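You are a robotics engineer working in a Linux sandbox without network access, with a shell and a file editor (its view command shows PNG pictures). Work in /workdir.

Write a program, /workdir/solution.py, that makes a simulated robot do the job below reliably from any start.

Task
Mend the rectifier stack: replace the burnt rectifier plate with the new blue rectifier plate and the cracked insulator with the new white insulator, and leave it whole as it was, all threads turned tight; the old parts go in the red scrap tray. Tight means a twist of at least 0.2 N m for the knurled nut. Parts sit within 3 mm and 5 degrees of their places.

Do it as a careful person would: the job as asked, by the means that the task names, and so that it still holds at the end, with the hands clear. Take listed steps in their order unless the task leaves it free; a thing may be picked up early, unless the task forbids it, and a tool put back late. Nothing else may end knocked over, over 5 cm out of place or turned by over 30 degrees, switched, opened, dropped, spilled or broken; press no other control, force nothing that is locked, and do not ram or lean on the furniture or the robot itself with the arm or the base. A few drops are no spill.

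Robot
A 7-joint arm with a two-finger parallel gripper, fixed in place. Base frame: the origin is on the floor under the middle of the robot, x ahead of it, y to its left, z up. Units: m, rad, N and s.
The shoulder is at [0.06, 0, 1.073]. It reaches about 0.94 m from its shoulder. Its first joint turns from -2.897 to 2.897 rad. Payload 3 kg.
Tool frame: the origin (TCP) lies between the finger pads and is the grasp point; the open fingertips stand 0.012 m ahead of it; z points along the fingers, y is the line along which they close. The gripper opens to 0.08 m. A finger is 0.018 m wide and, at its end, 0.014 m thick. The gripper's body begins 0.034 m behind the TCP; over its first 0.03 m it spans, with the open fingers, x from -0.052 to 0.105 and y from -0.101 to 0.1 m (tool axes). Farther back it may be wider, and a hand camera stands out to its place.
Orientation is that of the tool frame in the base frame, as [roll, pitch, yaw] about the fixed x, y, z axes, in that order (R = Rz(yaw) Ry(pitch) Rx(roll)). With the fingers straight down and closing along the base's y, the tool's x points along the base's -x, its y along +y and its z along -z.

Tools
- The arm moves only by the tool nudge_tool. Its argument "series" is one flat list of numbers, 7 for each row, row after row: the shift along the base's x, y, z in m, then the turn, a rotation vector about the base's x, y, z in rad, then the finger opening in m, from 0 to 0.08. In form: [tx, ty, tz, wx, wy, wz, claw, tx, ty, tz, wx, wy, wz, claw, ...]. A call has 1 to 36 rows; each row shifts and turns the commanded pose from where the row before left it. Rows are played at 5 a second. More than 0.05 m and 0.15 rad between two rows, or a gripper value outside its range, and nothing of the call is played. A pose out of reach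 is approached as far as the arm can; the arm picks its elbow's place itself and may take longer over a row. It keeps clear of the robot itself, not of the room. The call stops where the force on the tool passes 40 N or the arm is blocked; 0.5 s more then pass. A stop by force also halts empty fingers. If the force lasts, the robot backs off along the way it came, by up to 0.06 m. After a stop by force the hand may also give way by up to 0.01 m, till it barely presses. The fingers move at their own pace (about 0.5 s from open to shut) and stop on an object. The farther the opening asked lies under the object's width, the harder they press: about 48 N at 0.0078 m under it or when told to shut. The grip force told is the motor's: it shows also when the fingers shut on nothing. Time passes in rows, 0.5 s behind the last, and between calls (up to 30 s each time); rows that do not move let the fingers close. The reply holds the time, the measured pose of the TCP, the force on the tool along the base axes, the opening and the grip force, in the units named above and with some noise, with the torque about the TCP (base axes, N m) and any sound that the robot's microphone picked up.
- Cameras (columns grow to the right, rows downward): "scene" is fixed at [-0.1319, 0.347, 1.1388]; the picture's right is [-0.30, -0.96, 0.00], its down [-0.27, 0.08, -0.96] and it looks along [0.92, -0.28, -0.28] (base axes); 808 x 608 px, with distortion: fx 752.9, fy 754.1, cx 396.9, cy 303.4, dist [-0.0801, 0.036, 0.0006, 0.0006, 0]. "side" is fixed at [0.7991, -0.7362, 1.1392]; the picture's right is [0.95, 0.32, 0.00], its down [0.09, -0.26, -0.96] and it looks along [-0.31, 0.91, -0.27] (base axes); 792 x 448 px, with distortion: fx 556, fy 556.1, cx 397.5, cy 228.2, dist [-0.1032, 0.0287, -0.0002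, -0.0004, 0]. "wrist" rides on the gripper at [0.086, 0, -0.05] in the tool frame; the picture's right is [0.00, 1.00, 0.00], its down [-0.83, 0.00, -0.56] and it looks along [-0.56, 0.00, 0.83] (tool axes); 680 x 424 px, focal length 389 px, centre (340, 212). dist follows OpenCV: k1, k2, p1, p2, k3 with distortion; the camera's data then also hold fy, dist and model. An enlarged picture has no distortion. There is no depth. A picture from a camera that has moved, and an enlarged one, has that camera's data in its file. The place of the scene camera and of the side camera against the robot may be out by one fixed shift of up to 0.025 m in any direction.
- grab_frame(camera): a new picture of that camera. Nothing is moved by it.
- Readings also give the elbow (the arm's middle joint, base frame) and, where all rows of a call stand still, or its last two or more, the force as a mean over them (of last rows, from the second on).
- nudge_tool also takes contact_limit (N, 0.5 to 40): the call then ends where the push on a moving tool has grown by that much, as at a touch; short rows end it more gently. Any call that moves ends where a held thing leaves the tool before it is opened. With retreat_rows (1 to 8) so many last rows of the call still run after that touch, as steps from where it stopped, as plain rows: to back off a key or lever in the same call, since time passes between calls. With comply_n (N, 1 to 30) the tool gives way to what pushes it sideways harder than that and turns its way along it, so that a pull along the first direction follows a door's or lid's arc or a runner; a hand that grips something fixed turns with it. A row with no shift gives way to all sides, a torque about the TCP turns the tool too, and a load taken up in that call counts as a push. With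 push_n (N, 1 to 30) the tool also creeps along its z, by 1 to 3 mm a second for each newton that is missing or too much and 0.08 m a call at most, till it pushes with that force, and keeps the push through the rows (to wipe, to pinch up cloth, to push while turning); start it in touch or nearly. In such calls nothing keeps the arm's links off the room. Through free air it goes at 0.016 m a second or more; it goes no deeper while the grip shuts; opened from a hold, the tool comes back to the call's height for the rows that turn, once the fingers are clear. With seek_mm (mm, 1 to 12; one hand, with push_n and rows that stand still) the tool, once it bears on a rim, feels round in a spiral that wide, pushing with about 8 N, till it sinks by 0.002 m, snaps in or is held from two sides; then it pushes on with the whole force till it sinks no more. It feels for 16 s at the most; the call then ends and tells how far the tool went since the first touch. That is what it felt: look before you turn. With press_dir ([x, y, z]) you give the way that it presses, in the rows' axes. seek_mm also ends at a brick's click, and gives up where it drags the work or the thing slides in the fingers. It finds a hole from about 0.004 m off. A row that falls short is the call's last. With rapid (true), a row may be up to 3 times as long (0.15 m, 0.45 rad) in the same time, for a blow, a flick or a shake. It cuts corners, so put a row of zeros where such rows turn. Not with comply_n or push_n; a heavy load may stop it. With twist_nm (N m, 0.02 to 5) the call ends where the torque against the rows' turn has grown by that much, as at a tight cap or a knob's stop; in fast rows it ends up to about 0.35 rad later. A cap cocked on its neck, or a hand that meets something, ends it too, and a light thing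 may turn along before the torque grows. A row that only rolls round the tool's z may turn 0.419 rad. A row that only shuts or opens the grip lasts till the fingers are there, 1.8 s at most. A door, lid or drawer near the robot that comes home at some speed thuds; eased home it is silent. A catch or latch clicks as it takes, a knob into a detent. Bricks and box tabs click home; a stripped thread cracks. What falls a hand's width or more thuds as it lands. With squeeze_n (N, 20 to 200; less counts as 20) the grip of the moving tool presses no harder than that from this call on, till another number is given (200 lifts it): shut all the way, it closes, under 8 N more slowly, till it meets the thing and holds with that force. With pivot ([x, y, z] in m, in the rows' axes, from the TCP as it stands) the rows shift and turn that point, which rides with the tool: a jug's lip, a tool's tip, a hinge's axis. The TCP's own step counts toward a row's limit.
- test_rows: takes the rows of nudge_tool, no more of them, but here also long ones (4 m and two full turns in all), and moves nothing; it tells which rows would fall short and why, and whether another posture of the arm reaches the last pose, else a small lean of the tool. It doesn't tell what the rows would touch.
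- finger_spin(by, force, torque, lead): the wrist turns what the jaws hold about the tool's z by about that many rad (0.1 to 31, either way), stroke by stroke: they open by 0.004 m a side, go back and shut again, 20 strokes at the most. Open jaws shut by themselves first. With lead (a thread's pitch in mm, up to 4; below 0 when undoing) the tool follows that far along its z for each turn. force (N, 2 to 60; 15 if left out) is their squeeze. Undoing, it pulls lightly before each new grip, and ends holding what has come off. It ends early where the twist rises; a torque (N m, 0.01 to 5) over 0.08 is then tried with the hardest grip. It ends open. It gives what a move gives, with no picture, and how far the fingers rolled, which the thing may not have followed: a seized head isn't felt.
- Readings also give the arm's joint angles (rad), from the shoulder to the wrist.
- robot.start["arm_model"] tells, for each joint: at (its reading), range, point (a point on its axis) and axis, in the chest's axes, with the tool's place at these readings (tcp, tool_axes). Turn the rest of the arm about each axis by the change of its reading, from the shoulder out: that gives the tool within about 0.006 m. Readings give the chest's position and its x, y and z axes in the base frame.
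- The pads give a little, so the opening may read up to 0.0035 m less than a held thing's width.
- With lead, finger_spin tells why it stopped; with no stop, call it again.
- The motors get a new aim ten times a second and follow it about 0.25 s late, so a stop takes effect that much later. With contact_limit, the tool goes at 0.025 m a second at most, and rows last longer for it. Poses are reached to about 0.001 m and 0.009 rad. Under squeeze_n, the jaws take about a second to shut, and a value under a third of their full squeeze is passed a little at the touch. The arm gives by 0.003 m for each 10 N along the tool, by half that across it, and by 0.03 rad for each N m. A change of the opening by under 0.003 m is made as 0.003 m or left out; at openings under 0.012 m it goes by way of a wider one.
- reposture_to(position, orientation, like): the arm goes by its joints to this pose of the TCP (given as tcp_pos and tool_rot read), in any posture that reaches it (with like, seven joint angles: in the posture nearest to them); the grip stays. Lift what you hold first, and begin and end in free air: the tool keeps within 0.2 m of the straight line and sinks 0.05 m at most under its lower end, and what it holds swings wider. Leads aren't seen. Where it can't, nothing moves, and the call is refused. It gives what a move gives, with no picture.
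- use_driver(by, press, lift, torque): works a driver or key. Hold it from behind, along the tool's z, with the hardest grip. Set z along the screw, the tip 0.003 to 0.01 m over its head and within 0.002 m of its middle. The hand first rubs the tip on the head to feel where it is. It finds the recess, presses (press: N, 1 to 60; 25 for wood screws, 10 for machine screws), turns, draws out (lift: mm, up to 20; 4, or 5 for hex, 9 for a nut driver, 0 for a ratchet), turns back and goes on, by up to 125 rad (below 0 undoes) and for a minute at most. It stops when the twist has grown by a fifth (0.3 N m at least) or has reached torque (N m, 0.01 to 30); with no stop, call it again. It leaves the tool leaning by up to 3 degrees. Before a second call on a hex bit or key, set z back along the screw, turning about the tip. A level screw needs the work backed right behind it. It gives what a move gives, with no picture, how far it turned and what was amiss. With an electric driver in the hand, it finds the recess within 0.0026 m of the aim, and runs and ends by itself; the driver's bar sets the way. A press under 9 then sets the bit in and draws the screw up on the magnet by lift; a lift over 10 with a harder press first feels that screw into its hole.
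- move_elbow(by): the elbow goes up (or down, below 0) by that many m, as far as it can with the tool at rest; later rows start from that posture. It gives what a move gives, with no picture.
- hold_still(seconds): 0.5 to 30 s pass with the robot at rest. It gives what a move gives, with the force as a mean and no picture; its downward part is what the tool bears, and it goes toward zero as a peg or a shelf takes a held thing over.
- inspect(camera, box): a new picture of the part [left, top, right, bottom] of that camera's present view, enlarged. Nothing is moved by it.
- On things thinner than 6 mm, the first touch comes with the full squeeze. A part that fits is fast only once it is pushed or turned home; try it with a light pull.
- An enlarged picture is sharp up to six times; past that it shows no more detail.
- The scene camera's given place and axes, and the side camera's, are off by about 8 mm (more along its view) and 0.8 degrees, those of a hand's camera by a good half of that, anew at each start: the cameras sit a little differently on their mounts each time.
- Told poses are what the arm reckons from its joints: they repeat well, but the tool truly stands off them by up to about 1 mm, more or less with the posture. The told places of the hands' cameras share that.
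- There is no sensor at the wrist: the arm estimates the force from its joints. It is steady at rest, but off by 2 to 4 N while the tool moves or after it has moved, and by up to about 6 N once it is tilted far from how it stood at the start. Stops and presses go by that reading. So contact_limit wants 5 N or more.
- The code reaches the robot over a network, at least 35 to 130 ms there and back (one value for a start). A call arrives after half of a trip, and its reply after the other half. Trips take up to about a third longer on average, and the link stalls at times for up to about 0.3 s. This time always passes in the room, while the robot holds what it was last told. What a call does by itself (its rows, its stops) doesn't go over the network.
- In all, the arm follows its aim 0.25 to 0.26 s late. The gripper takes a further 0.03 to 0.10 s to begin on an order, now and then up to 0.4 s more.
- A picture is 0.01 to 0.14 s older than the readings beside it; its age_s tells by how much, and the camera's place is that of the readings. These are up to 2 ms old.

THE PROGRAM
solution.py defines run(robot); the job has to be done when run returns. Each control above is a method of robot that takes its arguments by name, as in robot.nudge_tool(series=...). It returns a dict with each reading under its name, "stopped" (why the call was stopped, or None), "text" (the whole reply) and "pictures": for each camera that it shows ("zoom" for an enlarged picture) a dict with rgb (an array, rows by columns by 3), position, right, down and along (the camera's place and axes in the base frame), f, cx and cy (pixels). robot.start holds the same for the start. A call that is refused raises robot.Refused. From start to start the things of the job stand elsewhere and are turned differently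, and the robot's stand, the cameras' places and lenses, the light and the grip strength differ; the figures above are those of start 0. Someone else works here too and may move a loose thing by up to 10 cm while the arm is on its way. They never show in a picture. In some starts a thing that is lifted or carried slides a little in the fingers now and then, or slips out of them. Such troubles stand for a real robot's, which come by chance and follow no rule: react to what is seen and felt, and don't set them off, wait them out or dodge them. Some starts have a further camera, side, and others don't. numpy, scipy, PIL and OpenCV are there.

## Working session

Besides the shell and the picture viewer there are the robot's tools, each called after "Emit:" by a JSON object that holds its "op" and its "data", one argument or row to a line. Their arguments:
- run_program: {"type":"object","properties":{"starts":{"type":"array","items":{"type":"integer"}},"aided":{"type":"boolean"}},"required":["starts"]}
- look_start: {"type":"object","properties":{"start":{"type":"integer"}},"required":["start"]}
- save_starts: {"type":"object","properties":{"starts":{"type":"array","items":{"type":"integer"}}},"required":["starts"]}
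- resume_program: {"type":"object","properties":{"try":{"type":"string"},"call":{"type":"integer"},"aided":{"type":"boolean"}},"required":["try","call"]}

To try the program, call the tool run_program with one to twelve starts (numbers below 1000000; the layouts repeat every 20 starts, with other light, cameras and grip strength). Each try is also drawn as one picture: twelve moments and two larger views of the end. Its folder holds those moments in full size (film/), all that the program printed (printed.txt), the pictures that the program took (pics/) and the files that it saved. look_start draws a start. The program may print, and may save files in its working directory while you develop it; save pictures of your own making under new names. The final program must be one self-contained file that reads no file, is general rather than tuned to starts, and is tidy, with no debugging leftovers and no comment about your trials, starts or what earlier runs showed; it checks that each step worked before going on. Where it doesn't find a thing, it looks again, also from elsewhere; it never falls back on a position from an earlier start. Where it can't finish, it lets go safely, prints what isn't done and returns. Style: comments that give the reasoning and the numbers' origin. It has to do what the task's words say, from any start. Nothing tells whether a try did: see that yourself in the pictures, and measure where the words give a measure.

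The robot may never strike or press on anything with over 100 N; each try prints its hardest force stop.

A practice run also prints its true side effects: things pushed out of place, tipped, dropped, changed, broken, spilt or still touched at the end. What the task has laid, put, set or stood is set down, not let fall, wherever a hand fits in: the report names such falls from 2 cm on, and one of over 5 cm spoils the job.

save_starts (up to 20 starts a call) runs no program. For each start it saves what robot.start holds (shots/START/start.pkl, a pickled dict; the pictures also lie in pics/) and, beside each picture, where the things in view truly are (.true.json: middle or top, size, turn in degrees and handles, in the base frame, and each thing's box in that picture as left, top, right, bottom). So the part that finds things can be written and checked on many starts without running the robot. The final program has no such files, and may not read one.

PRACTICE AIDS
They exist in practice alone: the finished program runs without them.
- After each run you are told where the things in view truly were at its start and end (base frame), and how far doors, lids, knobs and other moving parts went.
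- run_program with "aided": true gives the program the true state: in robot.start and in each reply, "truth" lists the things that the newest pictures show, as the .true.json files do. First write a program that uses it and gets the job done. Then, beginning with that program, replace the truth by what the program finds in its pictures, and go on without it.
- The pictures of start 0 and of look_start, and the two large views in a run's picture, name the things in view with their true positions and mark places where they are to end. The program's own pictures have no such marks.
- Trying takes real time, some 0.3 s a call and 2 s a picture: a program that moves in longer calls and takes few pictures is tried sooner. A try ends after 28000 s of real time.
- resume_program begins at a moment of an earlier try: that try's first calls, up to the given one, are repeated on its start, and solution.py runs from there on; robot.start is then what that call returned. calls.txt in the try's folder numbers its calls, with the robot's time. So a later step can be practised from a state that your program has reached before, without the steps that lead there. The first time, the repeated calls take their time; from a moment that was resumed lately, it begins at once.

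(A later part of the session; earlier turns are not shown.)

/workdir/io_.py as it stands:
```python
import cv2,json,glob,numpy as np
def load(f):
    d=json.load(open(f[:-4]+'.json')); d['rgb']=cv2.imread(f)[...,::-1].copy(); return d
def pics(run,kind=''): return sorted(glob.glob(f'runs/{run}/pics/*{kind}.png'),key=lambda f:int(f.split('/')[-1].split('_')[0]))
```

```bash
cd /workdir && cat src/c_arm.py; sed -n 1,330p src/d_job.py
```

```text
# ------------------------------------------------------------------------------------------------
# The robot
# ------------------------------------------------------------------------------------------------

FINGERTIP = 12.5 * MM  # ahead of the TCP
TIP_WIDTH, TIP_THICKNESS = 11 * MM, 14 * MM  # the fingers narrow to this at their ends
PALM = 34 * MM  # behind the TCP
TOUCH = 6  # N; the force reading is off by up to 4 N while the arm moves
SWING = 2.6  # the last joint turns 2.86 either way from its middle; the rest is left for the elbow


@cache
def hand_points(opening):
    """Points on the gripper's outside in the tool's axes, from its description and from pictures
    of it (in millimetres)."""
    gap = opening / MM / 2
    square = [(x, y) for x in np.linspace(-1, 1, 5) for y in np.linspace(0, 1, 6) if abs(x) == 1 or y in (0, 1)]
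    fingers = [(x * half, side * (gap + y * thick), z) for x, y in square for side in (-1, 1)
               for z, half, thick in ((12, 5.5, 14), (6, 9, 14), (-5, 9, 15), (-14, 10, 20), (-25, 10, 26))]
    palm = [(x * half, y, z) for z, half in ((-34, 20), (-48, 26), (-70, 29), (-100, 32))
            for x in (-1, 0, 1) for y in range(-102, 103, 12)]
    flange = [(x, y, z) for x, y, _ in 52 * circle(16) for z in range(-104, -220, -20)]
    camera = [(x, y, z) for y in (-22, 0, 22) for x, z in ((50, -66), (67, -56), (87, -42), (97, -51), (107, -61),
                                                           (-38, -42), (-53, -42), (-53, -62), (-53, -82))]
    return np.array([*fingers, *palm, *flange, *camera]) * MM


class Arm:
    """Moves by the measured pose, and notices when a held part is gone."""

    def __init__(self, robot):
        self.robot = robot
        self.reading = start = robot.start
        self.shoulder = start["chest position"] + start["arm_model"]["point"][1] @ np.array(start["chest axes"])
        self.mid_roll = np.mean(start["arm_model"]["range"][6])
        self.claw = min(start["grip_width"], 0.08)
        self.held_width = None
        self.unloaded = np.array(start["force"])  # the force reading when last in free air

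    @property
    def push(self):
        """The force that the surroundings put on the tool."""
        return self.reading["force"] - self.unloaded

    @property
    def pos(self):
        return np.array(self.reading["tcp_pos"])

    @property
    def rot(self):
        return Rotation.from_euler("xyz", self.reading["tool_rot"])

    @property
    def yaw(self):
        """Counted on past half a turn, the way the last joint is wound."""
        x, y, _ = self.rot.apply([0, 1, 0])
        rough = self.bearing(self.pos) - self.reading["joint angles"][6]
        return rough + wrap(np.arctan2(-x, y) - rough)

    @property
    def lean(self):
        return np.arcsin(self.rot.apply([1, 0, 0])[2])

    def bearing(self, pos):
        return np.arctan2(pos[..., 1] - self.shoulder[1], pos[..., 0] - self.shoulder[0])

    def mid_yaw(self, pos):
        """The hand's yaw there with the last joint in the middle of its range."""
        return self.bearing(pos) - self.mid_roll

    def unwound(self, yaw, pos):
        return self.mid_yaw(pos) + wrap(yaw - self.mid_yaw(pos))

    def wrist(self, pos, rot):
        """The sixth joint's place. By the arm's model it lies 0.207 m behind the TCP and 0.088 m
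        beside the tool's axis, on the shoulder's side."""
        axis = rot.apply(UP)
        return pos - 0.207 * axis + 0.088 * unit(np.cross(axis, np.cross(self.shoulder - pos, axis)))

    def body(self, pos, yaw, lean, opening):
        """Points on the hand and under the wrist, which is 0.13 m thick, for each of the TCP's places."""
        rot, pos = hand(yaw, lean), pos[..., None, :]
        under = 0.065 * unit(np.vstack([circle(12), circle(12) - UP, -UP]))
        return np.concatenate([pos + rot.apply(hand_points(opening)), self.wrist(pos, rot) + under], -2)

    def spans(self, pos, rot):
        """Whether the arm is long enough. Its wrist gets 0.719 m from the shoulder; 7 mm are kept spare."""
        return np.linalg.norm(self.wrist(pos, rot) - self.shoulder, axis=-1) < 0.712

    def reaches(self, pos, yaw, lean):
        return self.spans(pos, hand(yaw, lean)) & (abs(wrap(yaw - self.mid_yaw(pos))) < SWING)

    def within_reach(self, pos, yaw, lean=0.0):
        """pos, or the nearest place towards the shoulder that the arm gets to."""
        line = np.linspace(pos, at_height(self.shoulder, pos[2]), 800, endpoint=False)
        return line[self.spans(line, hand(yaw, lean)).argmax()]

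    def play(self, steps, **options):
        """Plays rows of shift and turn; tells whether they ran to their end."""
        for first in range(0, len(steps), 36):
            series = [float(x) for step in steps[first:first + 36] for x in (*step, self.claw)]
            self.reading = self.robot.nudge_tool(series=series, **options)
            stopped, width = self.reading["stopped"] or "", self.reading["grip_width"]
            if self.held_width and ("left the tool" in stopped or width < self.held_width - 4 * MM):
                self.held_width = None
                raise Mishap("it slipped out of the fingers")
            if stopped:
                return False
        return True

    def shift(self, by, step=0.04, **options):
        count = int(np.linalg.norm(by) / step) + 1
        return self.play([(*(by / count), 0, 0, 0)] * count, **options)

    def go(self, pos, yaw, lean=0.0):
        """A move through free air, turning the way round that the last joint allows. It is straight,
        except where the leaning hand has to swerve towards the shoulder to stay within reach."""
        start, end = np.array([*self.pos, self.yaw, self.lean]), np.array([*pos, self.unwound(yaw, pos), lean])
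        askew = (self.rot.inv() * hand(*start[3:])).as_rotvec()
        count = int(max(np.linalg.norm((end - start)[:3]) / 0.04, np.linalg.norm((end - start)[3:]) / 0.12,
                        np.linalg.norm(askew) / 0.02)) + 1
        path = np.linspace(start, end, count + 1)
        places = [self.pos, *(self.within_reach(pose[:3], *pose[3:]) for pose in path[1:-1]), pos]
        rots = [hand(*pose[3:]) for pose in path]
        steps = [(*shift, *((b * a.inv()).as_rotvec() + a.apply(askew) / count))
                 for shift, a, b in zip(np.diff(places, axis=0), rots, rots[1:])]
        if not self.play(steps) or np.linalg.norm(pos - self.pos) > 0.01:
            raise Mishap("the arm did not get where it was sent")
        self.unloaded = np.array(self.reading["force"])

    def steer(self, over):
        """A sideways step back above that point, since friction leaves the arm up to a millimetre
        off its aim. Where the stud pushes sideways, the step is the arm's give under that push."""
        if apart(self.push, 0) > 3.5:
            return at_height(0.15 * MM * self.push, 0)
        return at_height(0.7 * (over - self.pos), 0)

    def centre(self, over, tolerance):
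        for _ in range(3):
            if apart(over, self.pos) > tolerance:
                self.shift(self.steer(over))

    def feel_to(self, z, over=None, step=1.5 * MM, stage=1.0):
        """Goes up or down to height z; tells whether it got there without meeting anything.

        With over, it steers back above that point after each stage of the way. The force reading is
        noisy in motion, so a touch is two stops at one height, or a push that lasts at rest."""
        way = np.sign(z - self.pos[2])
        stopped_at = np.inf
        for _ in range(25):
            left = way * (z - self.pos[2])
            if left < 0.8 * MM:
                return True
            aside = np.zeros(3) if over is None else self.steer(over)
            ran = self.shift(aside + way * min(left, stage) * UP, step, contact_limit=TOUCH)
            if -way * self.push[2] > 4.5:
                self.shift(0.3 * MM * self.push[2] * UP)  # takes the arm's give back
                break
            if way < 0 and "leant on" in self.reading["text"]:  # with the forearm, which the tool does not feel
                break
            if not ran:
                if abs(self.pos[2] - stopped_at) < 0.6 * MM:
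                    break
                stopped_at, step = self.pos[2], min(step, 1.5 * MM)
        return False

    def descend(self, pos, step=5 * MM):
        """Goes down among the things on the bench, slowly enough for any touch to stay gentle."""
        self.feel_to(pos[2], over=pos, step=step)
        if self.pos[2] > pos[2] + 3 * MM:
            raise Mishap("something is in the hand's way")
        self.unloaded = np.array(self.reading["force"])

    def open(self, width):
        self.claw, self.held_width = min(width, 0.08), None
        self.play([np.zeros(6)])

    def spin(self, angle, **options):
        """Turns the nut clockwise stroke by stroke in the hardest grip; returns how far it got."""
        lead = float(np.sign(angle) * PITCH / MM)
        self.reading = self.robot.finger_spin(by=float(angle), force=60, lead=lead, **options)
        self.claw, self.held_width = self.reading["grip_width"], None
        return abs(self.reading["fingers rolled"])

    def grip(self, width):
        """Asks for an opening just over the stud's 8 mm, so that fingers which have lost their part
        do not shut on the stud. The pads give by 3.5 mm, and by more where only their corners hold."""
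        self.claw = 9 * MM
        self.play([np.zeros(6)], squeeze_n=40)
        if not width - 5 * MM < self.reading["grip_width"] < width + 1.5 * MM:
            raise Mishap("the fingers did not close on it properly")
        self.held_width = self.reading["grip_width"]


class HandCamera:
    """The wrist camera's pictures, with the error of its mount taken out."""

    def __init__(self, robot, arm):
        self.robot, self.arm = robot, arm
        self.mount = np.zeros(6)
        self.first = robot.start["pictures"]["wrist"], arm.pos, arm.rot

    def look(self):
        return View(self.robot.grab_frame(camera="wrist")["pictures"]["wrist"], self.mount)

    def zoom(self, point, radius):
        """An enlarged picture of what lies within radius of the point."""
        picture, pos, rot = self.first
        whole = View(picture, self.mount)
        point = pos + (rot * self.arm.rot.inv()).apply(point - self.arm.pos)  # as seen from the first pose
        share = 2 * radius * whole.focal[1] / abs((point - whole.place) @ whole.axes[:, 2]) / whole.size[1]
        half = whole.size / 2 * np.clip(share, 1 / 6, 1)
        middle = np.clip(whole.project(point), half, whole.size - half)
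        box = [round(x) for x in (*(middle - half), *(middle + half))]
        return View(self.robot.inspect(camera="wrist", box=box)["pictures"]["zoom"], self.mount)


# ------------------------------------------------------------------------------------------------
# What is where
# ------------------------------------------------------------------------------------------------

class Bench:
    """Looks at the bench and keeps what it has seen."""

    def __init__(self, robot, arm, camera):
        self.robot, self.arm, self.camera = robot, arm, camera
        teal, brass = (-0.85, 0.47), (0.13, -0.92)
        self.nut = Part("knurled nut", NUT, NUT_TOP, brass)
        self.cracked = Part("cracked insulator", INSULATOR, 111.3 * MM, (-0.04, 0.05))
        self.lug = Part("red terminal lug", SPACER, 103.3 * MM, brass)
        self.plate = Part("upper blue plate", BLUE_PLATE, PLATE_TOPS[2], teal)
        self.spacer = Part("copper spacer", SPACER, 86.3 * MM, (0.46, -0.55))
        self.burnt = Part("burnt plate", BURNT_PLATE, PLATE_TOPS[1], (-0.03, 0.22))
        self.new_plate = Part("new blue plate", BLUE_PLATE, self.burnt.seat, teal, stacked=False)
        self.white = Part("white insulator", INSULATOR, self.cracked.seat, (-0.18, 0.24), stacked=False)
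        self.parts = [self.nut, self.cracked, self.lug, self.plate, self.spacer, self.burnt,
                      self.new_plate, self.white]
        self.stud = None  # where the stud's axis meets the bench top
        self.yaw = None  # the direction from the unit's front to its back
        self.lug_turn = None  # the lug's yaw against the unit's, as it was found
        self.leaflet = None  # a point on it and its normal
        self.tray = None  # its middle and yaw
        self.wood = None  # the bench top's hue
        self.overview = None  # the newest picture of the whole place

    @property
    def clear(self):
        """The TCP's height at which the longest held part, the nut, passes over the stud even after
        it has slid down to the fingertips."""
        return self.stud[2] + STUD_TOP + FINGERTIP + NUT.height + 5 * MM

    def travel(self, pos, yaw, lean=0.0):
        """Goes to a pose at or above the clear height, rising straight up first."""
        if self.arm.pos[2] < self.clear - 3 * MM:
            self.arm.shift(UP * (self.clear - self.arm.pos[2]))
        self.arm.go(self.arm.within_reach(pos, yaw, lean), yaw, lean)

    def look_down_on(self, point, yaw):
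        """A picture centred on point from shoulder height, which is above all on the bench. The
        camera is 0.086 m behind and 0.05 m above the TCP and looks 0.68 m ahead for each m down."""
        height = self.arm.shoulder[2]
        pos = at_height(point + heading(yaw) * (0.086 - 0.68 * (height + 0.05 - point[2])), height)
        if self.stud is None:
            self.arm.go(self.arm.within_reach(pos, yaw), yaw)
        else:
            self.travel(pos, yaw)
        return self.camera.look()

    # ---- The first survey

    def glimpses(self):
        """Wide pictures that may show the stack: the fixed cameras', then a sweep of the hand's."""
        for name in self.robot.start["pictures"]:
            if name != "wrist":
                yield View(self.robot.grab_frame(camera=name)["pictures"][name])
        for bearing in (0.0, 0.8, -0.8):
            self.arm.go(self.arm.shoulder + 0.45 * heading(bearing), bearing)
            yield self.camera.look()

    def survey(self):
        """Finds the unit, the tray and both new parts before anything is taken apart."""
        for glimpse in self.glimpses():
            try:
                views = self.measure_stack(glimpse)
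                break
            except Mishap as mishap:
                print(f"Looking for the stack again: {mishap}.")
        else:
            raise Unfinished("the rectifier stack was not found")
        # The bench top is what most of the ground round the unit shows.
        ground = level_grid(self.stud - 0.08 * heading(self.yaw), 0.13, 5 * MM)
        self.wood = np.median(np.vstack([v.sample(v.tints, ground)[v.shows(ground)] for v in views[:2]]), 0)[:2]
        dbg("wood", self.wood)  #DBG
        self.locate_tray()
        for part in (self.new_plate, self.white):
            self.search(part)

    def measure_stack(self, glimpse):
        """Closes in on the stack from a wide picture, calibrates the hand camera on the way and
        measures the unit. Returns the hand's wide views."""
        guess, likeness = spot_stack(glimpse)
        dbg("glimpse", guess, likeness)  #DBG
        if likeness < 0.4:
            raise Mishap("nothing in the picture looks like it")
        line = glimpse.place, guess
        views, pixels = [], []
        for turn in (-0.2, 0.8):
            view = self.look_down_on(guess, self.arm.bearing(guess) + turn)
            guess, likeness = spot_stack(view, line)
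            dbg("spot", guess, likeness)  #DBG
            if likeness < 0.4:
                raise Mishap("the hand camera does not show it")
            views.append(view)
            pixels.append(view.project(guess))

        def nut_by_sketch():
            plate, miss = meet([v.place for v in views[:2]], [v.rays(p) for v, p in zip(views, pixels)])
            dbg("sketch", plate, miss)  #DBG
            if miss > 0.015:
                raise Mishap("two pictures show it in different places")
            return plate + UP * (NUT_TOP - PLATE_TOPS[-1])

        # Turning the hand shows the mount's sideways error, leaning it the error along the fingers.
        top, close_ups = nut_by_sketch(), []
        for turn, lean in ((2.0, 0.3), (1.2, 0.0), (0.4, -0.35), (-0.5, 0.0)):
            yaw = self.arm.bearing(top) + turn
            pos = top + 0.085 * UP + 0.13 * lean * heading(yaw)
            self.arm.go(self.arm.within_reach(pos, yaw, lean), yaw, lean)
            views.append(self.camera.look())
            close_ups.append(self.camera.zoom(top - 0.015 * UP, 0.05))
        marks = []
        for reach in (0.012, 0.005):
            self.camera.mount, features = calibrate([view.picture for view in views], marks)
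            views, close_ups = ([View(v.picture, self.camera.mount) for v in some] for some in (views, close_ups))
            fits = [fit_level(view, NUT, top if marks else nut_by_sketch(), reach) for view in close_ups]
            marks = [(view.picture, view.project(point)) for view, (point, _) in zip(close_ups, fits)]
            top, miss = meet([v.place for v in close_ups], [p - v.place for v, (p, _) in zip(close_ups, fits)])
            dbg("nut", top, miss * 1e3, [f[1] for f in fits])  #DBG
            if miss > 3 * MM or np.median([match for _, match in fits]) < SEEN:
                raise Mishap("the nut does not show clearly")
        self.stud = top - NUT_TOP * UP
        self.yaw, unit_match = fit_yaw(views, UNIT, self.stud)
        dbg("unit yaw", np.degrees(self.yaw), unit_match)  #DBG
        self.lug.yaw, tab_match = fit_yaw(close_ups, LUG_TAB, self.stud + self.lug.seat * UP)
        dbg("lug yaw", np.degrees(self.lug.yaw), tab_match)  #DBG
        if min(unit_match, tab_match) < SEEN / 2:  # about half of their edges are hidden in each view
            raise Mishap("it does not show how the unit is turned")
        self.lug_turn = wrap(self.lug.yaw - self.yaw)
        # The leaflet's drawings give most of the features that lie above the bench.
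        self.leaflet = find_slope(features[(features[:, 2] > self.stud[2] + 0.01) & (apart(features, top) < 0.35)])
        dbg("leaflet", self.leaflet and (facing(self.yaw) @ self.leaflet[1], (self.stud - self.leaflet[0]) @ self.leaflet[1]))  #DBG
        return views

    # ---- Finding things again

    def vantages(self):
        """Pictures of the place round the unit: from its front, then from further and further aside."""
        for right, back, turn in ((0, -0.05, 0), (-0.15, -0.03, 0.3), (0.15, -0.03, -0.3), (-0.1, -0.2, 0),
                                  (0.15, -0.2, 0), (-0.05, 0.03, -1.2), (0.05, 0.03, 1.2)):
            view = self.look_down_on(self.stud + [right, back, 0] @ facing(self.yaw), self.yaw + turn)
            if not (right or turn):
                self.overview = view
            yield view

    def locate_tray(self):
        for view in self.vantages():
            tray = find_tray(view, self.stud, self.wood)
            if tray:
                self.tray = tray
                dbg("tray at", self.tray[0], np.degrees(self.tray[1]))  #DBG
                return
        raise Unfinished("the red scrap tray was not found")

    def locate_unit(self, yaw):
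        """Looks for the unit after it was moved. Its outline tells the stack from a loose plate."""
        view = self.look_down_on(self.stud, yaw)
        studs = [at_height(fit_level(view, PLATE_RIM, ring, 6 * MM)[0], self.stud[2])
                 for shape, z in itertools.product((PLATE_RIM, BLUE_PLATE), PLATE_TOPS)
                 for ring in find_rings(view, shape, self.stud + z * UP, 0.12)[:4]]
        stud, yaw, match = best((stud, *fit_yaw([view], UNIT, stud)) for stud in (self.stud, *studs))
        dbg("unit again", stud, yaw, match)  #DBG
        if match > SEEN:
            self.stud, self.yaw = stud, yaw

    def visit_stack(self):
        """Measures the stud's place anew, since the unit stands loose, and returns the close-up.
        From 2 cm beyond the stud and 4.5 cm above it, the camera sees it past any held part."""
        for turn in (None, 0.0, 0.6, -0.6):
            if turn is not None:
                self.locate_unit(self.yaw + turn)
            tip = self.stud + STUD_TOP * UP
            self.travel(tip + 0.02 * heading(self.yaw) + 0.045 * UP, self.yaw)
            view = self.camera.zoom(tip - 0.018 * UP, 0.042)
            axis, match = best(fit_level(view, PLATE_RIM, tip + (z - STUD_TOP) * UP, 0.03) for z in PLATE_TOPS)
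            dbg("stack plate", (axis - self.stud) * 1e3, match)  #DBG
            # Stray arcs match a bare rim by up to 0.4, the whole rim by over 0.5.
            if match > 0.45 and apart(axis, tip) < 8 * MM:
                tip, match = fit_level(view, STUD_END, at_height(axis, tip[2]))
                dbg("stack tip", (tip - self.stud) * 1e3, match)  #DBG
                # A plate has play on the stud, so the stud's own end is the better mark where it shows.
                tip_shows = not self.nut.stacked and match > SEEN and apart(tip, axis) < MM
                self.stud = at_height(tip if tip_shows else axis, self.stud[2])
                return view
        raise Unfinished("the stack is no longer to be seen")

    def on_stud(self, part, view):
        """The part's top if the close-up shows it on the stud, at its seat or higher, else None.
        The camera looks at a slant, so with the axis known the picture gives the height."""
        aside = np.arange(-0.6, 0.7, 0.3)[:, None] * MM * facing(self.yaw)[0]
        heights = np.arange(part.seat - 2 * MM, STUD_TOP + part.shape.height + MM, 0.25 * MM)
        top, _ = best(best_outline(view, part.shape, self.stud + z * UP + aside) for z in heights)
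        top, match = fit_level(view, part.shape, top)
        dbg("on stud", part.name, (top - self.stud - part.seat * UP) * 1e3, match, self.hue(view, part.shape, top))  #DBG
        part.stacked = match > SEEN and apart(top, self.stud) < 1.5 * MM and self.has_colour(part, view, top)
        if part.stacked and part is self.lug:
            part.yaw, _ = fit_yaw([view], LUG_TAB, top)
            dbg("lug yaw", np.degrees(part.yaw), _)  #DBG
        return top if part.stacked else None

    def hue(self, view, shape, top, axis=UP):
        """The colour of a part, 3 mm inside its rim, against that of the bench."""
        rings = (shape.radius - 3 * MM) * circle(32) - np.linspace(0, shape.rim, 3)[:, None, None] * UP
        return np.median(view.sample(view.tints, top + rings @ tipped(axis).T), (0, 1))[:2] - self.wood

    def has_colour(self, part, view, top, axis=UP):
        return np.linalg.norm(self.hue(view, part.shape, top, axis) - part.hue) < 0.55

    def unclaimed(self, part, view, point):
        """Whether what shows at that point is within the arm's reach and is neither another part, nor
        the unit, nor the leaflet."""
        return (np.linalg.norm(point - self.arm.shoulder) < 0.94
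                and all(apart(other.top, point) > 0.012 for other in self.loose(but=part))
                and self.room(np.linspace(point, view.place, 80)[1:], part) > -3 * MM)

    def confirm(self, part, guess, may_have_fallen):
        """How well a close-up from where the hand is shows the part lying near guess (0 if it does
        not); notes how it lies."""
        shape, ground = part.shape, self.ground(guess)
        view = self.camera.zoom(guess, 0.045)
        guess = view.slide_to(guess, ground + shape.height)
        top, match = fit_level(view, shape, guess, 0.03)
        dbg("confirm", part.name, top, (top - guess) * 1e3, match, self.hue(view, part.shape, top))  #DBG

        def plausible(top, axis):
            return self.has_colour(part, view, top, axis) and self.unclaimed(part, view, top)

        fits = [(top, UP, match)] if match > SEEN and plausible(top, UP) else []
        in_doubt = match < SURE if fits else may_have_fallen
        if in_doubt:
            patch = [*find_colour(view, part.hue, self.wood, guess, 0.04), guess][0]
            top, axis, match = fit_fallen(view, shape, patch, ground)
            dbg("fallen", top, axis, match, self.hue(view, part.shape, top, axis))  #DBG
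            if axis[2] < LEVEL and match > 0.45 and plausible(top, axis):  # among so many poses, chance gives 0.4
                fits.append((top, axis, match))
        if not fits:
            return 0.0
        part.top, part.axis, match = best(fits)
        if part is self.lug:
            part.yaw, _ = fit_yaw([view], LUG_TAB, part.top)
            dbg("lug yaw", np.degrees(part.yaw))  #DBG
        return match

    def shows_as_noted(self, part):
        """Whether a close-up from where the hand is shows the part within 4 mm of its noted place
        and tilted alike; refines the place."""
        top, match = fit_level(self.camera.zoom(part.top, 0.045), part.shape, part.top, 4 * MM, part.axis)
        dbg("last look", part.name, top, (top - part.top) * 1e3, match)  #DBG
        if match < SEEN or apart(top, part.top) > 4 * MM:
            return False
        part.top = top
        return True

    def revisit(self, part, yaw, may_have_fallen=True):
        """Whether the part still lies where it was, as seen from above it at the camera's slant. A
        chance likeness does not outlast a change of viewpoint, so a doubtful one is put to that test."""
        self.travel(at_height(part.top, self.clear), yaw)
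        match = self.confirm(part, part.middle, may_have_fallen)
        if match > SURE and not part.fallen:
            return True
        for turn in (0.7, -0.7) if match else ():
            self.travel(at_height(part.top, self.clear), yaw + turn)
            if self.shows_as_noted(part):
                return True
        return False

    def search(self, part):
        """Looks all round the unit for the part lying flat. Only then does it look for a patch of
        its colour, as a tilted outline is more easily mistaken, say for a corner of the grey unit."""
        centre, tried = self.stud + part.shape.height * UP, []
        for fallen in (False, True):
            for view in self.vantages():
                if fallen:
                    guesses = find_colour(view, part.hue, self.wood, centre, 0.4)[:40]
                else:
                    rings = find_rings(view, part.shape, centre, 0.4)[:40]
                    guesses = [ring for ring in rings if self.has_colour(part, view, ring)]
                guesses = [self.resting(view, guess, part.shape) for guess in guesses]
                # What has misled from three sides makes way for less likely guesses.
                guesses = [guess for guess in guesses if self.unclaimed(part, view, guess)
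                           and sum(apart(guess, other) < 0.02 for other in tried) < 3]
                for guess in guesses[:3]:
                    tried.append(guess)
                    if self.confirm(part, guess, fallen):
                        if self.revisit(part, self.arm.yaw):
                            return
                        break  # the hand has left the vantage
            tried.clear()
        raise Unfinished(f"the {part.name} was not found")

    def lug_error(self):
        """The turn that the lug lacks to point the way it did."""
        return wrap(self.yaw + self.lug_turn - self.lug.yaw)

    def lug_has_turned(self):
        """Whether new looks at it and the unit show it off by over 3 of the task's 5 degrees."""
        close_up = self.visit_stack()
        self.lug.yaw, match = fit_yaw([close_up], LUG_TAB, self.stud + self.lug.seat * UP)
        self.yaw, _ = fit_yaw([self.look_down_on(self.stud, self.yaw)], UNIT, self.stud)
        dbg("final lug yaw", np.degrees(self.lug.yaw), np.degrees(self.yaw), np.degrees(self.lug_error()), match)  #DBG
        return match > SEEN and abs(self.lug_error()) > np.radians(3)

    def not_in_tray(self):
        """Those of the old parts that a new look does not show in the tray."""
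        self.locate_tray()
        for part in (self.cracked, self.burnt):
            if not self.revisit(part, self.yaw, part.fallen):
                self.search(part)
            if beside(TRAY_FLOOR, facing(self.tray[1]) @ (part.top - self.tray[0])) > 0:
                yield part

    # ---- Room for the hand

    def loose(self, but=None):
        return [part for part in self.parts if part.top is not None and part is not but]

    def ground(self, point):
        """The height of what a part at that place lies on."""
        supports = [(self.stud, self.yaw, box) for box in (*UNIT, COIL)] + [(*self.tray, TRAY_FLOOR)]
        return self.stud[2] + max([box[4] for origin, yaw, box in supports
                                   if beside(box, facing(yaw) @ (point - origin)) < 0], default=0.0)

    def resting(self, view, point, shape):
        """The first place on the line of sight to point at which the top of a lying part can be."""
        line = view.slide_to(point, self.stud[2] + shape.height + np.arange(COIL[4], 0, -MM)[:, None])
        return next((place for place in line if place[2] <= self.ground(place) + shape.height), point)

    def obstacles(self, part):
```

```bash
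cd /workdir && sed -n 331,783p src/d_job.py
```

```text
        """What the hand must keep off while it handles the part: origin, yaw and boxes of each."""
        yield self.stud, self.yaw, [*UNIT, COIL] + ([] if part.stacked else [PLATES, TABS, STUD])
        yield *self.tray, TRAY_WALLS
        for other in self.loose(but=part):
            r = other.shape.radius
            if other is self.lug:
                yield other.top, other.yaw, [(-r, r, LUG_SLEEVE[2], r, 0)]
            else:
                yield other.top, self.tray[1], [(-r, r, -r / 2, r / 2, 0), (-r / 2, r / 2, -r, r, 0),
                                                (-0.8 * r, 0.8 * r, -0.8 * r, 0.8 * r, 0)]

    def room(self, points, part):
        """The least distance from each set of points to the things on the bench. Heights are known
        about four times as well as places, so a gap above a thing counts fourfold."""
        gaps = np.where(points[..., 2] < self.stud[2] - 0.1 * MM, -np.inf, np.inf)
        if self.leaflet:
            gaps = np.minimum(gaps, (points - self.leaflet[0]) @ self.leaflet[1])
        for origin, yaw, boxes in self.obstacles(part):
            local = (points - origin) @ facing(yaw).T
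            for box in boxes:
                gaps = np.minimum(gaps, np.maximum(beside(box, local), 4 * (local[..., 2] - box[4])))
        return gaps.min(-1)

    def bare(self, view, spots, radius, sheen=0.0):
        """For each spot, whether the picture shows nothing but bench top within radius of it. sheen
        is how far the hue of a whole spot may be off, as it is when seen against the light."""
        disc = level_grid(np.zeros(3), radius, 4 * MM)
        points = spots[:, None] + disc[apart(disc, 0) <= radius]
        hues = view.sample(view.tints, points)[..., :2]
        usual = self.wood + np.clip(np.median(hues, 1, keepdims=True) - self.wood, -sheen, sheen)
        return ((np.linalg.norm(hues - usual, axis=-1) < 0.25) & view.shows(points)).mean(1) > 0.98


# ------------------------------------------------------------------------------------------------
# The job
# ------------------------------------------------------------------------------------------------

# The burnt plate's disc lies 47 mm under the stud's end, more than the fingers are long. Leaning by
# 35 degrees takes the palm past the stud.
DEEP_LEAN = 0.61
# Beyond the first of these the camera would meet the bench, and beyond the second the wrist.
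LOW_LEAN, HIGH_LEAN = -0.55, 0.84
LEANS = np.arange(-7, 8) / 7 * HIGH_LEAN
RELEASE = 5 * MM  # the fingers open this much to let go; the gripper may leave out less than 3 mm
TWIST = 0.3  # N m: the task's 0.2 and the torque reading's error


def grip_offset(part, yaw, lean):
    """From the top of a part to the TCP that grips it. The fingers' middle line crosses the part's
    axis 2 mm under the rim's upper end (half way along a rim that lies on its side), and their lowest
    corner stays 1 mm above the ground. Taken by the very tips, a fallen part lets the hand lean far."""
    shape, tilt = part.shape, part.tilt(yaw)
    inset = shape.rim / 2 - (shape.rim / 2 - 2 * MM) * np.cos(tilt)
    depth = min(shape.depth(tilt) - inset * np.cos(tilt) - MM, 10 * MM)
    if part.hub_up:  # then the hub stands for the rim, and the disc for the ground
        inset, depth = shape.height - 2 * MM, shape.height - shape.rim - 3 * MM
    beyond = (depth - TIP_WIDTH / 2 * abs(np.sin(lean))) / np.cos(lean)
    if part.fallen:
        beyond = min(beyond, 4.5 * MM)
    return hand(yaw, lean).apply(UP) * (beyond - FINGERTIP) - np.multiply(part.axis, inset)


class Job:
    """Moves the parts, one after the other."""

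    def __init__(self, robot):
        self.arm = Arm(robot)
        self.camera = HandCamera(robot, self.arm)
        self.bench = bench = Bench(robot, self.arm, self.camera)
        self.lean = 0.0  # of the hand, when the part in it is level
        self.held = None  # the top of that part in the tool's axes
        self.failed_grips = []  # yaw and lean of the vain attempts at the present part
        self.moves = [(bench.nut, self.park), (bench.cracked, self.scrap), (bench.lug, self.park),
                      (bench.plate, self.park), (bench.spacer, self.park), (bench.burnt, self.scrap)]
        self.moves += [(part, self.stack) for part in (bench.new_plate, bench.spacer, bench.plate, bench.lug,
                                                       bench.white, bench.nut)]

    def mend(self):
        if self.bench.stud is None:  #DBG
            self.bench.survey()  #DEDENT
        for _ in range(3):
            while self.moves:
                checkpoint(self)  #DBG
                self.move(*self.moves[0])
                self.moves.pop(0)
            self.moves = self.corrections()
            if not self.moves:
                self.bench.look_down_on(self.bench.stud, self.bench.yaw)  # leaves the hand well clear
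                return
        raise Unfinished("things do not stay as they were put")

    def corrections(self):
        """The moves that a last inspection calls for: the tray may have been moved from under a part,
        and the nut may have taken the lug round with it."""
        bench = self.bench
        moves = [(part, self.scrap) for part in bench.not_in_tray()]
        if bench.lug_has_turned():
            moves += [(bench.nut, self.park), (bench.white, self.park)]
            moves += [(part, self.stack) for part in (bench.lug, bench.white, bench.nut)]
        return moves

    def move(self, part, put):
        """Takes the part and puts it somewhere. If it has fallen over, or lies too cramped for the
        upright grip that the stud needs, it is first laid down and taken up anew until it lies right."""
        for _ in range(12):
            try:
                self.pick(part, put)
                if put == self.scrap or (put == self.stack and abs(self.lean) < 0.01):
                    return put(part)
                self.park(part)
                if put == self.park and not part.fallen:
                    return None
            except Mishap as mishap:
                print(f"Trying the {part.name} again: {mishap}.")
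                self.free_hand(part)
        raise Unfinished(f"the {part.name} could not be put in its place")

    def free_hand(self, part):
        """After a mishap: a part that is still held is set down, and the hand rises."""
        for _ in range(3):
            if self.arm.held_width and not part.stacked:
                try:
                    self.park(part)
                except Mishap as mishap:
                    print(f"While setting the {part.name} down: {mishap}.")
        if self.arm.held_width and not part.stacked:
            raise Unfinished(f"the {part.name} could not be set down")
        self.let_go(part)

    def let_go(self, part):
        self.arm.open(max(2 * part.shape.radius, self.arm.reading["grip_width"]) + RELEASE)
        if part.stacked:
            self.arm.feel_to(self.bench.clear, step=5 * MM)
        else:
            self.arm.shift(UP * max(self.bench.clear - self.arm.pos[2], 0), step=0.02)

    def give_up(self):
        """Says what is left to do, and lowers a part that is still held onto whatever is below it."""
        for part, put in self.moves:
            print(f"Not done: {put.__name__} the {part.name}.")
        print("Not done: the last inspection.")
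        if self.arm.held_width:
            with suppress(Mishap):
                self.arm.feel_to(self.bench.stud[2], step=5 * MM)
            self.let_go(self.moves[0][0])

    # ---- Taking a part

    def find(self, part):
        """The part's top: where it was last seen, else on the stud, else anywhere round the unit."""
        bench = self.bench
        if part.top is None:
            top = bench.on_stud(part, bench.visit_stack())
            if part.stacked:
                return top
        elif bench.revisit(part, bench.yaw, part.fallen):
            return part.top
        bench.search(part)
        self.failed_grips.clear()
        return part.top

    def grip_pose(self, part, top, wanted_lean):
        """The hand's yaw, lean and opening for gripping the part, or None. The merit of a pose is
        counted in millimetres of room round the hand, of which 12 are plenty."""
        if part is self.bench.lug:  # further round, or where it stands on edge, the fingers would meet its tab
            yaws = [(part.yaw + turn, abs(turn)) for turn in np.linspace(-0.55, 0.55, 23) if not part.on_edge]
        elif abs(part.axis[2]) < LEVEL:  # they close along its level diameter, or turn it that way
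            yaws = [(part.tipped_to + side + turn, 30 * abs(turn))
                    for side in (0, np.pi) for turn in np.linspace(-0.6, 0.6, 9)]
        else:
            yaws = [(self.bench.yaw + turn, abs(turn)) for turn in np.linspace(-np.pi, np.pi, 49)]
        low_lean = -HIGH_LEAN if part.hub_up else LOW_LEAN  # stood on edge, a plate keeps the camera high
        options = []
        for spare, lean in itertools.product((12, 5), [wanted_lean] if part.stacked else LEANS):
            opening = part.width + spare * MM
            for yaw, cost in yaws:
                pos = top + grip_offset(part, yaw, lean)
                room = self.bench.room(self.arm.body(pos, yaw, lean, opening), part) / MM
                if room > -3 and self.arm.reaches(pos, yaw, lean):  # places are known to about 3 mm
                    level = wrap(lean - part.tilt(yaw))
                    cost += 12 * abs(level - wanted_lean) + 4 * (abs(level - wanted_lean) > 0.01)
                    cost += 60 * abs(level - np.clip(level, low_lean, HIGH_LEAN))  # it cannot be set down level
                    cost += 40 * sum(abs(wrap(yaw - y)) + abs(lean - tried) < 0.5 for y, tried in self.failed_grips)
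                    cost += 100 * (room < 1)  # the last resort, as the fingers may touch something
                    options.append((yaw, lean, opening, min(room, 12) + spare - cost))
        dbg("grip pose", part.name, options and (wrap(best(options)[0] - self.bench.yaw), best(options)[1:]))  #DBG
        return best(options)[:3] if options else None

    def topple(self, part):
        """Tips over a part that stands on edge, towards the side with more room. The shut fingers
        stroke along its axis, 3 mm under its crest, and on for twice the 6 mm at which it falls."""
        arm, bench, shape = self.arm, self.bench, part.shape
        crest = part.middle + (shape.radius - 3 * MM + FINGERTIP) * UP
        options = []
        for side, turn in itertools.product((-1, 1), np.radians(range(0, 360, 30))):
            way, yaw = side * heading(part.tipped_to), part.tipped_to + turn
            # The side of the fingertips that goes first; a corner serves less well.
            leading = np.sign((facing(yaw) @ way).round(2)) * (TIP_THICKNESS, TIP_WIDTH / 2, 0) @ facing(yaw)
            stroke = crest - leading + np.outer([-6 * MM, 12 * MM], way) - shape.height / 2 * way
            for_hand = min(bench.room(arm.body(stroke, yaw, 0.0, 0.0), part).min(), 5 * MM)
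            for_part = min(bench.room(part.middle + shape.radius * (way + circle(12)), part), 0.05)
            if for_hand > 0 and arm.reaches(stroke, yaw, 0.0).all():
                options.append((*stroke, yaw, for_hand + for_part - 0.1 * apart(leading, 0)))
        if not options:
            raise Unfinished(f"the hand cannot get at the {part.name}")
        start, end, yaw, _ = best(options)
        arm.claw = 0.0
        bench.travel(at_height(start, bench.clear), yaw)
        arm.descend(start + 4 * MM * UP)
        arm.feel_to(start[2], over=start)
        arm.shift(end - start, 2 * MM, contact_limit=2 * TOUCH)
        arm.shift(0.02 * UP)

    def pick(self, part, put):
        """Grips the part; one that is on the stud is unscrewed if need be and drawn off it."""
        arm, bench = self.arm, self.bench
        if put == self.scrap:
            bench.locate_tray()
        top = self.find(part)
        deep = part.stacked and top[2] + grip_offset(part, 0.0, 0.0)[2] + PALM < bench.stud[2] + STUD_TOP - 2 * MM
        pose = self.grip_pose(part, top, DEEP_LEAN if deep else 0.0)
        if pose is None and part.on_edge:
            self.topple(part)
            raise Mishap("it had to be tipped over first")
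        if pose is None:
            raise Unfinished(f"the hand cannot get at the {part.name}")
        yaw, lean, arm.claw = pose
        self.failed_grips.append((yaw, lean))  # until it has worked
        offset = grip_offset(part, yaw, lean)
        bench.travel(at_height(top + offset, bench.clear + (0.01 if part.stacked else 0)), yaw, lean)
        if not part.stacked:
            # A last look from close by, in case it was moved while the arm was on its way.
            arm.descend(top + offset + 0.045 * UP)
            # If it showed from above a second time and again does not from here, it is only hidden.
            if not bench.shows_as_noted(part) and len(self.failed_grips) == 1:
                raise Mishap("it does not show where it was")
            top = part.top
        pos = top + offset
        arm.centre(pos, MM)
        arm.descend(pos + 4 * MM * UP, step=3 * MM)
        arm.feel_to(pos[2], over=pos)
        if arm.pos[2] > pos[2] + 2.5 * MM:
            raise Mishap("something is in the fingers' way")
        arm.centre(pos, 0.6 * MM)
        if part is bench.nut and part.stacked:
            self.unscrew()
            top = arm.pos - offset
        arm.grip(part.width)
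        self.held, self.lean = arm.rot.inv().apply(top - arm.pos), wrap(lean - part.tilt(yaw))
        part.top, part.axis = None, UP
        self.failed_grips.clear()
        if part.stacked and not arm.feel_to(bench.clear, step=5 * MM):
            raise Mishap("it jams on the stud")
        part.stacked = False

    def check_hold(self, part):
        """Measures how the part lies in the fingers. Its height is known best from the grip; only
        where the picture disagrees with that has it slid, and height and tilt are fitted too."""
        arm = self.arm
        guess = arm.pos + arm.rot.apply(self.held)
        view = self.camera.zoom(guess, 0.034 if part is self.bench.lug else 0.024)
        top, match = fit_level(view, part.shape, guess, 3 * MM)
        free_top, tilt, free_match = fit_held(view, part.shape, guess, arm.rot.apply([0, 1, 0]))
        dbg("in hand", part.name, facing(arm.yaw) @ (top - guess) * 1e3, match, facing(arm.yaw) @ (free_top - guess) * 1e3, "tilt", np.degrees(tilt), free_match)  #DBG
        if abs((top - guess) @ heading(arm.yaw)) > 1.2 * MM or match < max(SEEN, free_match - 0.12):
            if free_match < SEEN or np.linalg.norm(free_top - guess) > 8 * MM or abs(tilt) > 0.1:
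                raise Mishap("it has shifted in the fingers")
            top, self.lean = free_top, arm.lean - tilt
        self.held = arm.rot.inv().apply(top - arm.pos)
        if part is self.bench.lug:
            part.yaw, _ = fit_yaw([view], LUG_TAB, top)
            dbg("lug yaw in hand", np.degrees(wrap(part.yaw - arm.yaw)), _)  #DBG

    # ---- Laying a part aside

    def landing(self, part, yaw, lean):
        """From the spot that the held part is set down on to the TCP."""
        return part.shape.depth(lean - self.lean) * UP - hand(yaw, lean).apply(self.held)

    def room_at(self, part, spots, yaw, lean, opening):
        """The room round the hand and the held part at each of the spots; none where it is too far."""
        places = spots + self.landing(part, yaw, lean)
        foot = np.vstack([share * part.shape.radius * circle(24) for share in (0.5, 1)])
        room = np.full(len(spots), -np.inf)
        near = self.arm.reaches(places, yaw, lean)
        if near.any():
            points = np.hstack([self.arm.body(places[near], yaw, lean, opening), spots[near, None] + foot])
            room[near] = self.bench.room(points, part)
        return room

    def set_down(self, part, spot, yaw, lean):
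        """Lowers the held part until it bears, lets go and looks whether it lies there."""
        arm = self.arm
        pos = spot + self.landing(part, yaw, lean)
        self.bench.travel(at_height(pos, self.bench.clear), yaw, lean)
        arm.descend(pos + 0.025 * UP)
        if arm.feel_to(pos[2] + 6 * MM, over=pos, step=3 * MM):
            arm.feel_to(pos[2] - 4 * MM, step=MM)
        if arm.pos[2] > pos[2] + FINGERTIP:  # more than it can have slid down in the fingers
            raise Mishap("something is in the way under it")
        part.top = spot + part.shape.height * UP
        self.let_go(part)
        if not self.bench.revisit(part, self.bench.yaw):
            raise Mishap("it does not lie where it was set down")

    def park(self, part):
        """Sets the part down on bare bench near the unit, with room to take it up again."""
        arm, bench = self.arm, self.bench
        radius = max(part.shape.radius, -LUG_SLEEVE[2] if part is bench.lug else 0) + 0.015
        leans = [lean for lean in (self.lean, *np.linspace(-HIGH_LEAN, HIGH_LEAN))
                 if abs(lean) <= HIGH_LEAN
                 and (self.landing(part, 0, lean) + hand(0, lean).apply(hand_points(0)))[:, 2].min() > 0]
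        lean = min(leans, key=lambda lean: abs(lean - self.lean), default=0.0)
        grid = level_grid(bench.stud, 0.3, 0.01)
        spots = grid.reshape(-1, 3)
        untaken = bench.room(spots[:, None] + radius * circle(24), part) > 0.012
        for view in itertools.chain([bench.overview], bench.vantages()):
            free = untaken & bench.bare(view, spots, radius + 0.01)
            # The best spot is near the stud and has 3 cm more of bare bench all round it.
            spare = 0.01 * distance_transform_edt(free.reshape(grid.shape[:2])).ravel()
            merit = 2 * np.minimum(spare, 0.03) - apart(spots, bench.stud)
            free &= arm.spans(spots, hand(0))
            for yaw in bench.yaw + np.radians(sorted(range(-180, 180, 45), key=abs)):
                roomy = self.room_at(part, spots[free], yaw, lean, 2 * part.shape.radius + 12 * MM) > 0.012
                if roomy.any():
                    spot, _ = best(zip(spots[free][roomy], merit[free][roomy]))
                    dbg("park", part.name, facing(bench.yaw) @ (spot - bench.stud), roomy.sum(), yaw - bench.yaw, lean, self.lean)  #DBG
                    bench.travel(at_height(spot, bench.clear), yaw)
                    if bench.bare(self.camera.look(), spot[None], radius, sheen=0.2)[0]:
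                        return self.set_down(part, spot, yaw, lean)
                    free &= apart(spots, spot) > radius
        raise Unfinished(f"there is no free place for the {part.name}")

    def tray_place(self, part):
        """The spot in the tray and the hand's yaw and lean with the most room (10 mm are plenty). A
        leaning hand reaches further; the part then touches down with its edge and settles flat."""
        bench, radius = self.bench, part.shape.radius
        middle, tray_yaw = bench.tray
        spots = level_grid(TRAY_FLOOR[4] * UP, TRAY_FLOOR[3], 5 * MM).reshape(-1, 3)
        spots = spots[beside(TRAY_FLOOR, spots) < -radius - 5 * MM]
        if bench.burnt.stacked:  # the insulator leaves the middle to the plate
            merit = 0.3 * abs(spots[:, 1])
        else:  # in a cramped tray, the fingers may have to stop at the height of the other part
            spots = np.vstack([spots, spots + 10 * MM * UP])
            merit = -0.5 * spots[:, 2]
        spots = middle + spots @ facing(tray_yaw)
        free = np.min([apart(spots, other.top) - other.shape.radius for other in bench.loose()], 0) - radius
        leans = np.unique(np.clip(self.lean + 0.2 * np.arange(-3, 4), LOW_LEAN, HIGH_LEAN))
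        options = []
        for turn, lean in itertools.product(np.radians(range(-180, 180, 15)), leans):
            room = np.minimum(self.room_at(part, spots, bench.yaw + turn, lean, 2 * radius + RELEASE), free)
            score = np.minimum(room, 10 * MM) + merit - 8 * MM * abs(lean - self.lean) - 0.3 * MM * abs(turn)
            options += [(spots[i], bench.yaw + turn, lean, score[i]) for i in np.flatnonzero(room > MM)]
        if not options:
            raise Mishap("the hand finds no room in the tray")
        dbg("tray place", part.name, facing(bench.yaw) @ (best(options)[0] - middle) * 1e3, wrap(best(options)[1] - bench.yaw), best(options)[2:])  #DBG
        return best(options)[:3]

    def scrap(self, part):
        self.set_down(part, *self.tray_place(part))

    # ---- Building the stack

    def stack(self, part):
        """Lines the held part up with the stud, puts it on and looks whether it sits in its place."""
        arm, bench = self.arm, self.bench
        bench.visit_stack()
        for _ in range(2):
            self.check_hold(part)
            yaw = arm.yaw + bench.lug_error() if part is bench.lug else bench.yaw
            seated = bench.stud + part.seat * UP - hand(yaw, self.lean).apply(self.held)  # the TCP's place
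            if abs(wrap(yaw - arm.yaw)) < 0.05:
                break
            arm.go(arm.pos, yaw, self.lean)
        # The TCP's heights with the part's foot at the stud's two steps.
        at_tip = seated[2] + STUD_TOP - part.seat + part.shape.height
        at_sleeve = at_tip - STUD_END.height
        arm.go(at_height(seated, at_tip + 12 * MM), yaw, self.lean)
        if not arm.feel_to(at_tip + 2 * MM, over=seated, stage=5 * MM):
            raise Mishap("it meets the stud too early")
        if part is bench.nut:
            self.screw_on(seated)
        else:
            self.slide_on(seated, at_sleeve)
        part.stacked = True
        self.let_go(part)
        top = bench.on_stud(part, bench.visit_stack())
        if top is None or top[2] > bench.stud[2] + part.seat + 1.8 * MM:
            raise Mishap("it does not sit in its place")
        if part is bench.lug and abs(bench.lug_error()) > np.radians(2.5):
            raise Mishap("its tab does not point the way it did")

    def slide_on(self, seated, at_sleeve):
        """Lowers the held part over the thread and the sleeve, feeling for the bore where it catches,
        until it bears or the palm is just over the stud's end. The lowest plate slides the rest."""
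        arm = self.arm
        lowest = max(seated[2] - 3 * MM, self.bench.stud[2] + STUD_TOP - PALM + MM)
        arm.feel_to(at_sleeve + 1.5 * MM, over=seated, stage=4.4 * MM)
        arm.centre(seated, 0.45 * MM)
        if not arm.feel_to(at_sleeve - 4 * MM):
            self.camera.zoom(arm.pos, 0.024)  #DBG
            arm.play([np.zeros(6)] * 3, push_n=6, seek_mm=2)
            if arm.pos[2] > at_sleeve - 1.5 * MM:
                raise Mishap("it does not go onto the stud")
        if arm.pos[2] > lowest + 7 * MM:
            arm.feel_to(lowest + 6 * MM, step=3 * MM)
        arm.feel_to(lowest)

    # ---- The nut

    def unscrew(self):
        """Turns the nut off; the fingers only stay shut once it has come off its thread."""
        turned = 0.0
        while turned < 1.5 * NUT_TURNS * TURN:
            turned += max(self.arm.spin(-2 * TURN), 1.0)
            if self.arm.reading["grip_width"] < 2 * NUT.radius + MM:
                return
        raise Mishap("it does not come off its thread")

    def screw_on(self, seated):
        """Sets the nut on the stud's end, where its plain hub holds it, and turns it tight. The last
        stretches are short, as fingers that slip round it for long walk the loose unit away."""
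        arm, nut = self.arm, self.bench.nut
        started = seated[2] + NUT_TURNS * PITCH + 2.5 * MM
        arm.centre(seated, 0.45 * MM)
        arm.feel_to(seated[2], step=MM)
        if arm.pos[2] > started:
            arm.play([np.zeros(6)] * 3, push_n=6, seek_mm=2)
            if arm.pos[2] > started:
                raise Mishap("it does not go onto the stud")
        nut.stacked = True
        slid = self.held[2] - grip_offset(nut, 0.0, 0.0)[2]
        if slid > 2 * MM:  # the twist wants the whole knurl between the pads
            arm.open(2 * NUT.radius + RELEASE)
            arm.feel_to(arm.pos[2] - slid, over=seated)
        dbg("nut left", (arm.pos[2] - seated[2]) * 1e3)  #DBG
        left, reached = NUT_TURNS * TURN, 0
        while reached < 2:  # tight is the full twist twice running
            if left < -1.5 * TURN:
                raise Mishap(f"it does not take a twist of {TWIST} N m")
            left -= max(arm.spin(np.clip(left - TURN / 4, TURN / 3, 2 * TURN), torque=TWIST), 1.0)
            reached = reached + 1 if "torque asked" in (arm.reading["stopped"] or "") else 0
            truth(self, "nut", "red t")  #DBG


def run(robot):
    job = Job(robot)
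    try:
        job.mend()
        print("The stack is mended and both old parts lie in the scrap tray.")
    except (Unfinished, Mishap, robot.Refused) as trouble:
        print(f"Stopped: {trouble}.")
        job.give_up()
```

```bash
cd /workdir && cmp solution.py final_b.py; cat build.py; cat rp.py; ls runs | tail -40; nproc
```

```text
"""build.py final | dev [left=N] [state=run:call]"""
import sys,base64,zlib,glob,re
src=''.join(open(f).read() for f in sorted(glob.glob('/workdir/src/[a-e]_*.py')))
opt=dict(a.split('=') for a in sys.argv[2:])
if sys.argv[1]=='final':
    out=[]
    for l in src.split('\n'):
        if l.endswith('#DBG'): continue
        if l.endswith('#DEDENT'): l=l[4:-len('  #DEDENT')]
        out.append(l)
    src='\n'.join(out)
else:
    src+=open('/workdir/src/dbg.py').read()
    st,call='',0
    if 'state' in opt:
        run,call=opt['state'].split(':'); st=base64.b64encode(zlib.compress(open(f'/workdir/runs/{run}/state_{call}.pkl','rb').read())).decode()
    src+=f"_MINUTES={opt.get('min',85)}\n_LEFT={opt.get('left',-1)}\n_CALL={call}\n_STATE={st!r}\n"
if 'exp' in opt: src+=open(opt['exp']).read()
open(opt.get('out','/workdir/solution.py'),'w').write(src)
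compile(src,'s','exec'); print(len(src.split('\n')),'lines')
from S import *
from io_ import *
from mont import mont
import re,os
np.set_printoptions(precision=2,suppress=True,linewidth=160)
def logtext(run):
    f=f'runs/{run}/log.txt'; return open(f if os.path.exists(f) else f'runs/{run}/printed.txt').read()
def nums(s): return np.array(re.findall(r'-?\d+\.?\d*',s),float)
class Shot:
    @property
    def view(s): return View(load(s.file),s.mount)
def shots(run):
    t=logtext(run); m=re.findall(r'mount \[([^\]]*)\]',t); m=nums(m[-1])*1e-3 if m else np.zeros(6)
    n=re.findall(r'# nut \[([^\]]*)\]',t); stud=nums(n[-1])-NUT_TOP*UP if n else None
    w=re.findall(r'# wood \[([^\]]*)\]',t)
    F=iter([f for f in pics(run) if '/000_' not in f]); out=[]; pos=rot=None; cur=None; step=''
    for l in t.split('\n'):
        if l[:3]=='===': step=l
        if l[:1]=='>':
            cur=None
            if l.endswith(('inspect','grab_frame')):
                cur=Shot(); cur.file=next(F,None); cur.mount=m; cur.pos=pos; cur.rot=rot; cur.notes=''; cur.call=int(l[1:].split()[0]); cur.stud=stud; cur.step=step; cur.wood=nums(w[0]) if w else None; cur.run=run
                if cur.file: out.append(cur)
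            else:
                g=re.search(r'-> \(([^)]*)\) r\(([^)]*)\)',l); pos=nums(g[1])*1e-3; rot=Rotation.from_euler('xyz',nums(g[2])+[np.pi,0,0])
        elif cur: cur.notes+=l+'\n'
    return out
def draw(v,shape,top,tilt=UP,im=None):
    im=v.rgb[...,::-1].copy() if im is None else im
    for u in v.project(top+outline(v,shape,top,tilt)[0]): cv2.circle(im,tuple(np.round(u).astype(int)),1,(0,255,0),-1)
    return im
import json
def truths(run):
    out={}
    for l in open(f'runs/{run}/truth.jsonl'):
        n,T=json.loads(l); out[n]=T['things'] if isinstance(T,dict) else T
    return out
from builtins import print
019_start182
019_start183
019_start185
020_start180
021_start183
022_start200
022_start201
022_start202
022_start205
022_start207
022_start208
022_start210
022_start212
022_start215
022_start217
023_start301
023_start303
023_start304
023_start306
023_start307
023_start309
023_start310
023_start313
023_start314
023_start315
023_start318
023_start319
024_start304
025_start4020
025_start4122
025_start4224
025_start4325
025_start4426
025_start4527
025_start4628
025_start4729
025_start4831
025_start4932
025_start5036
025_start5137
2
```

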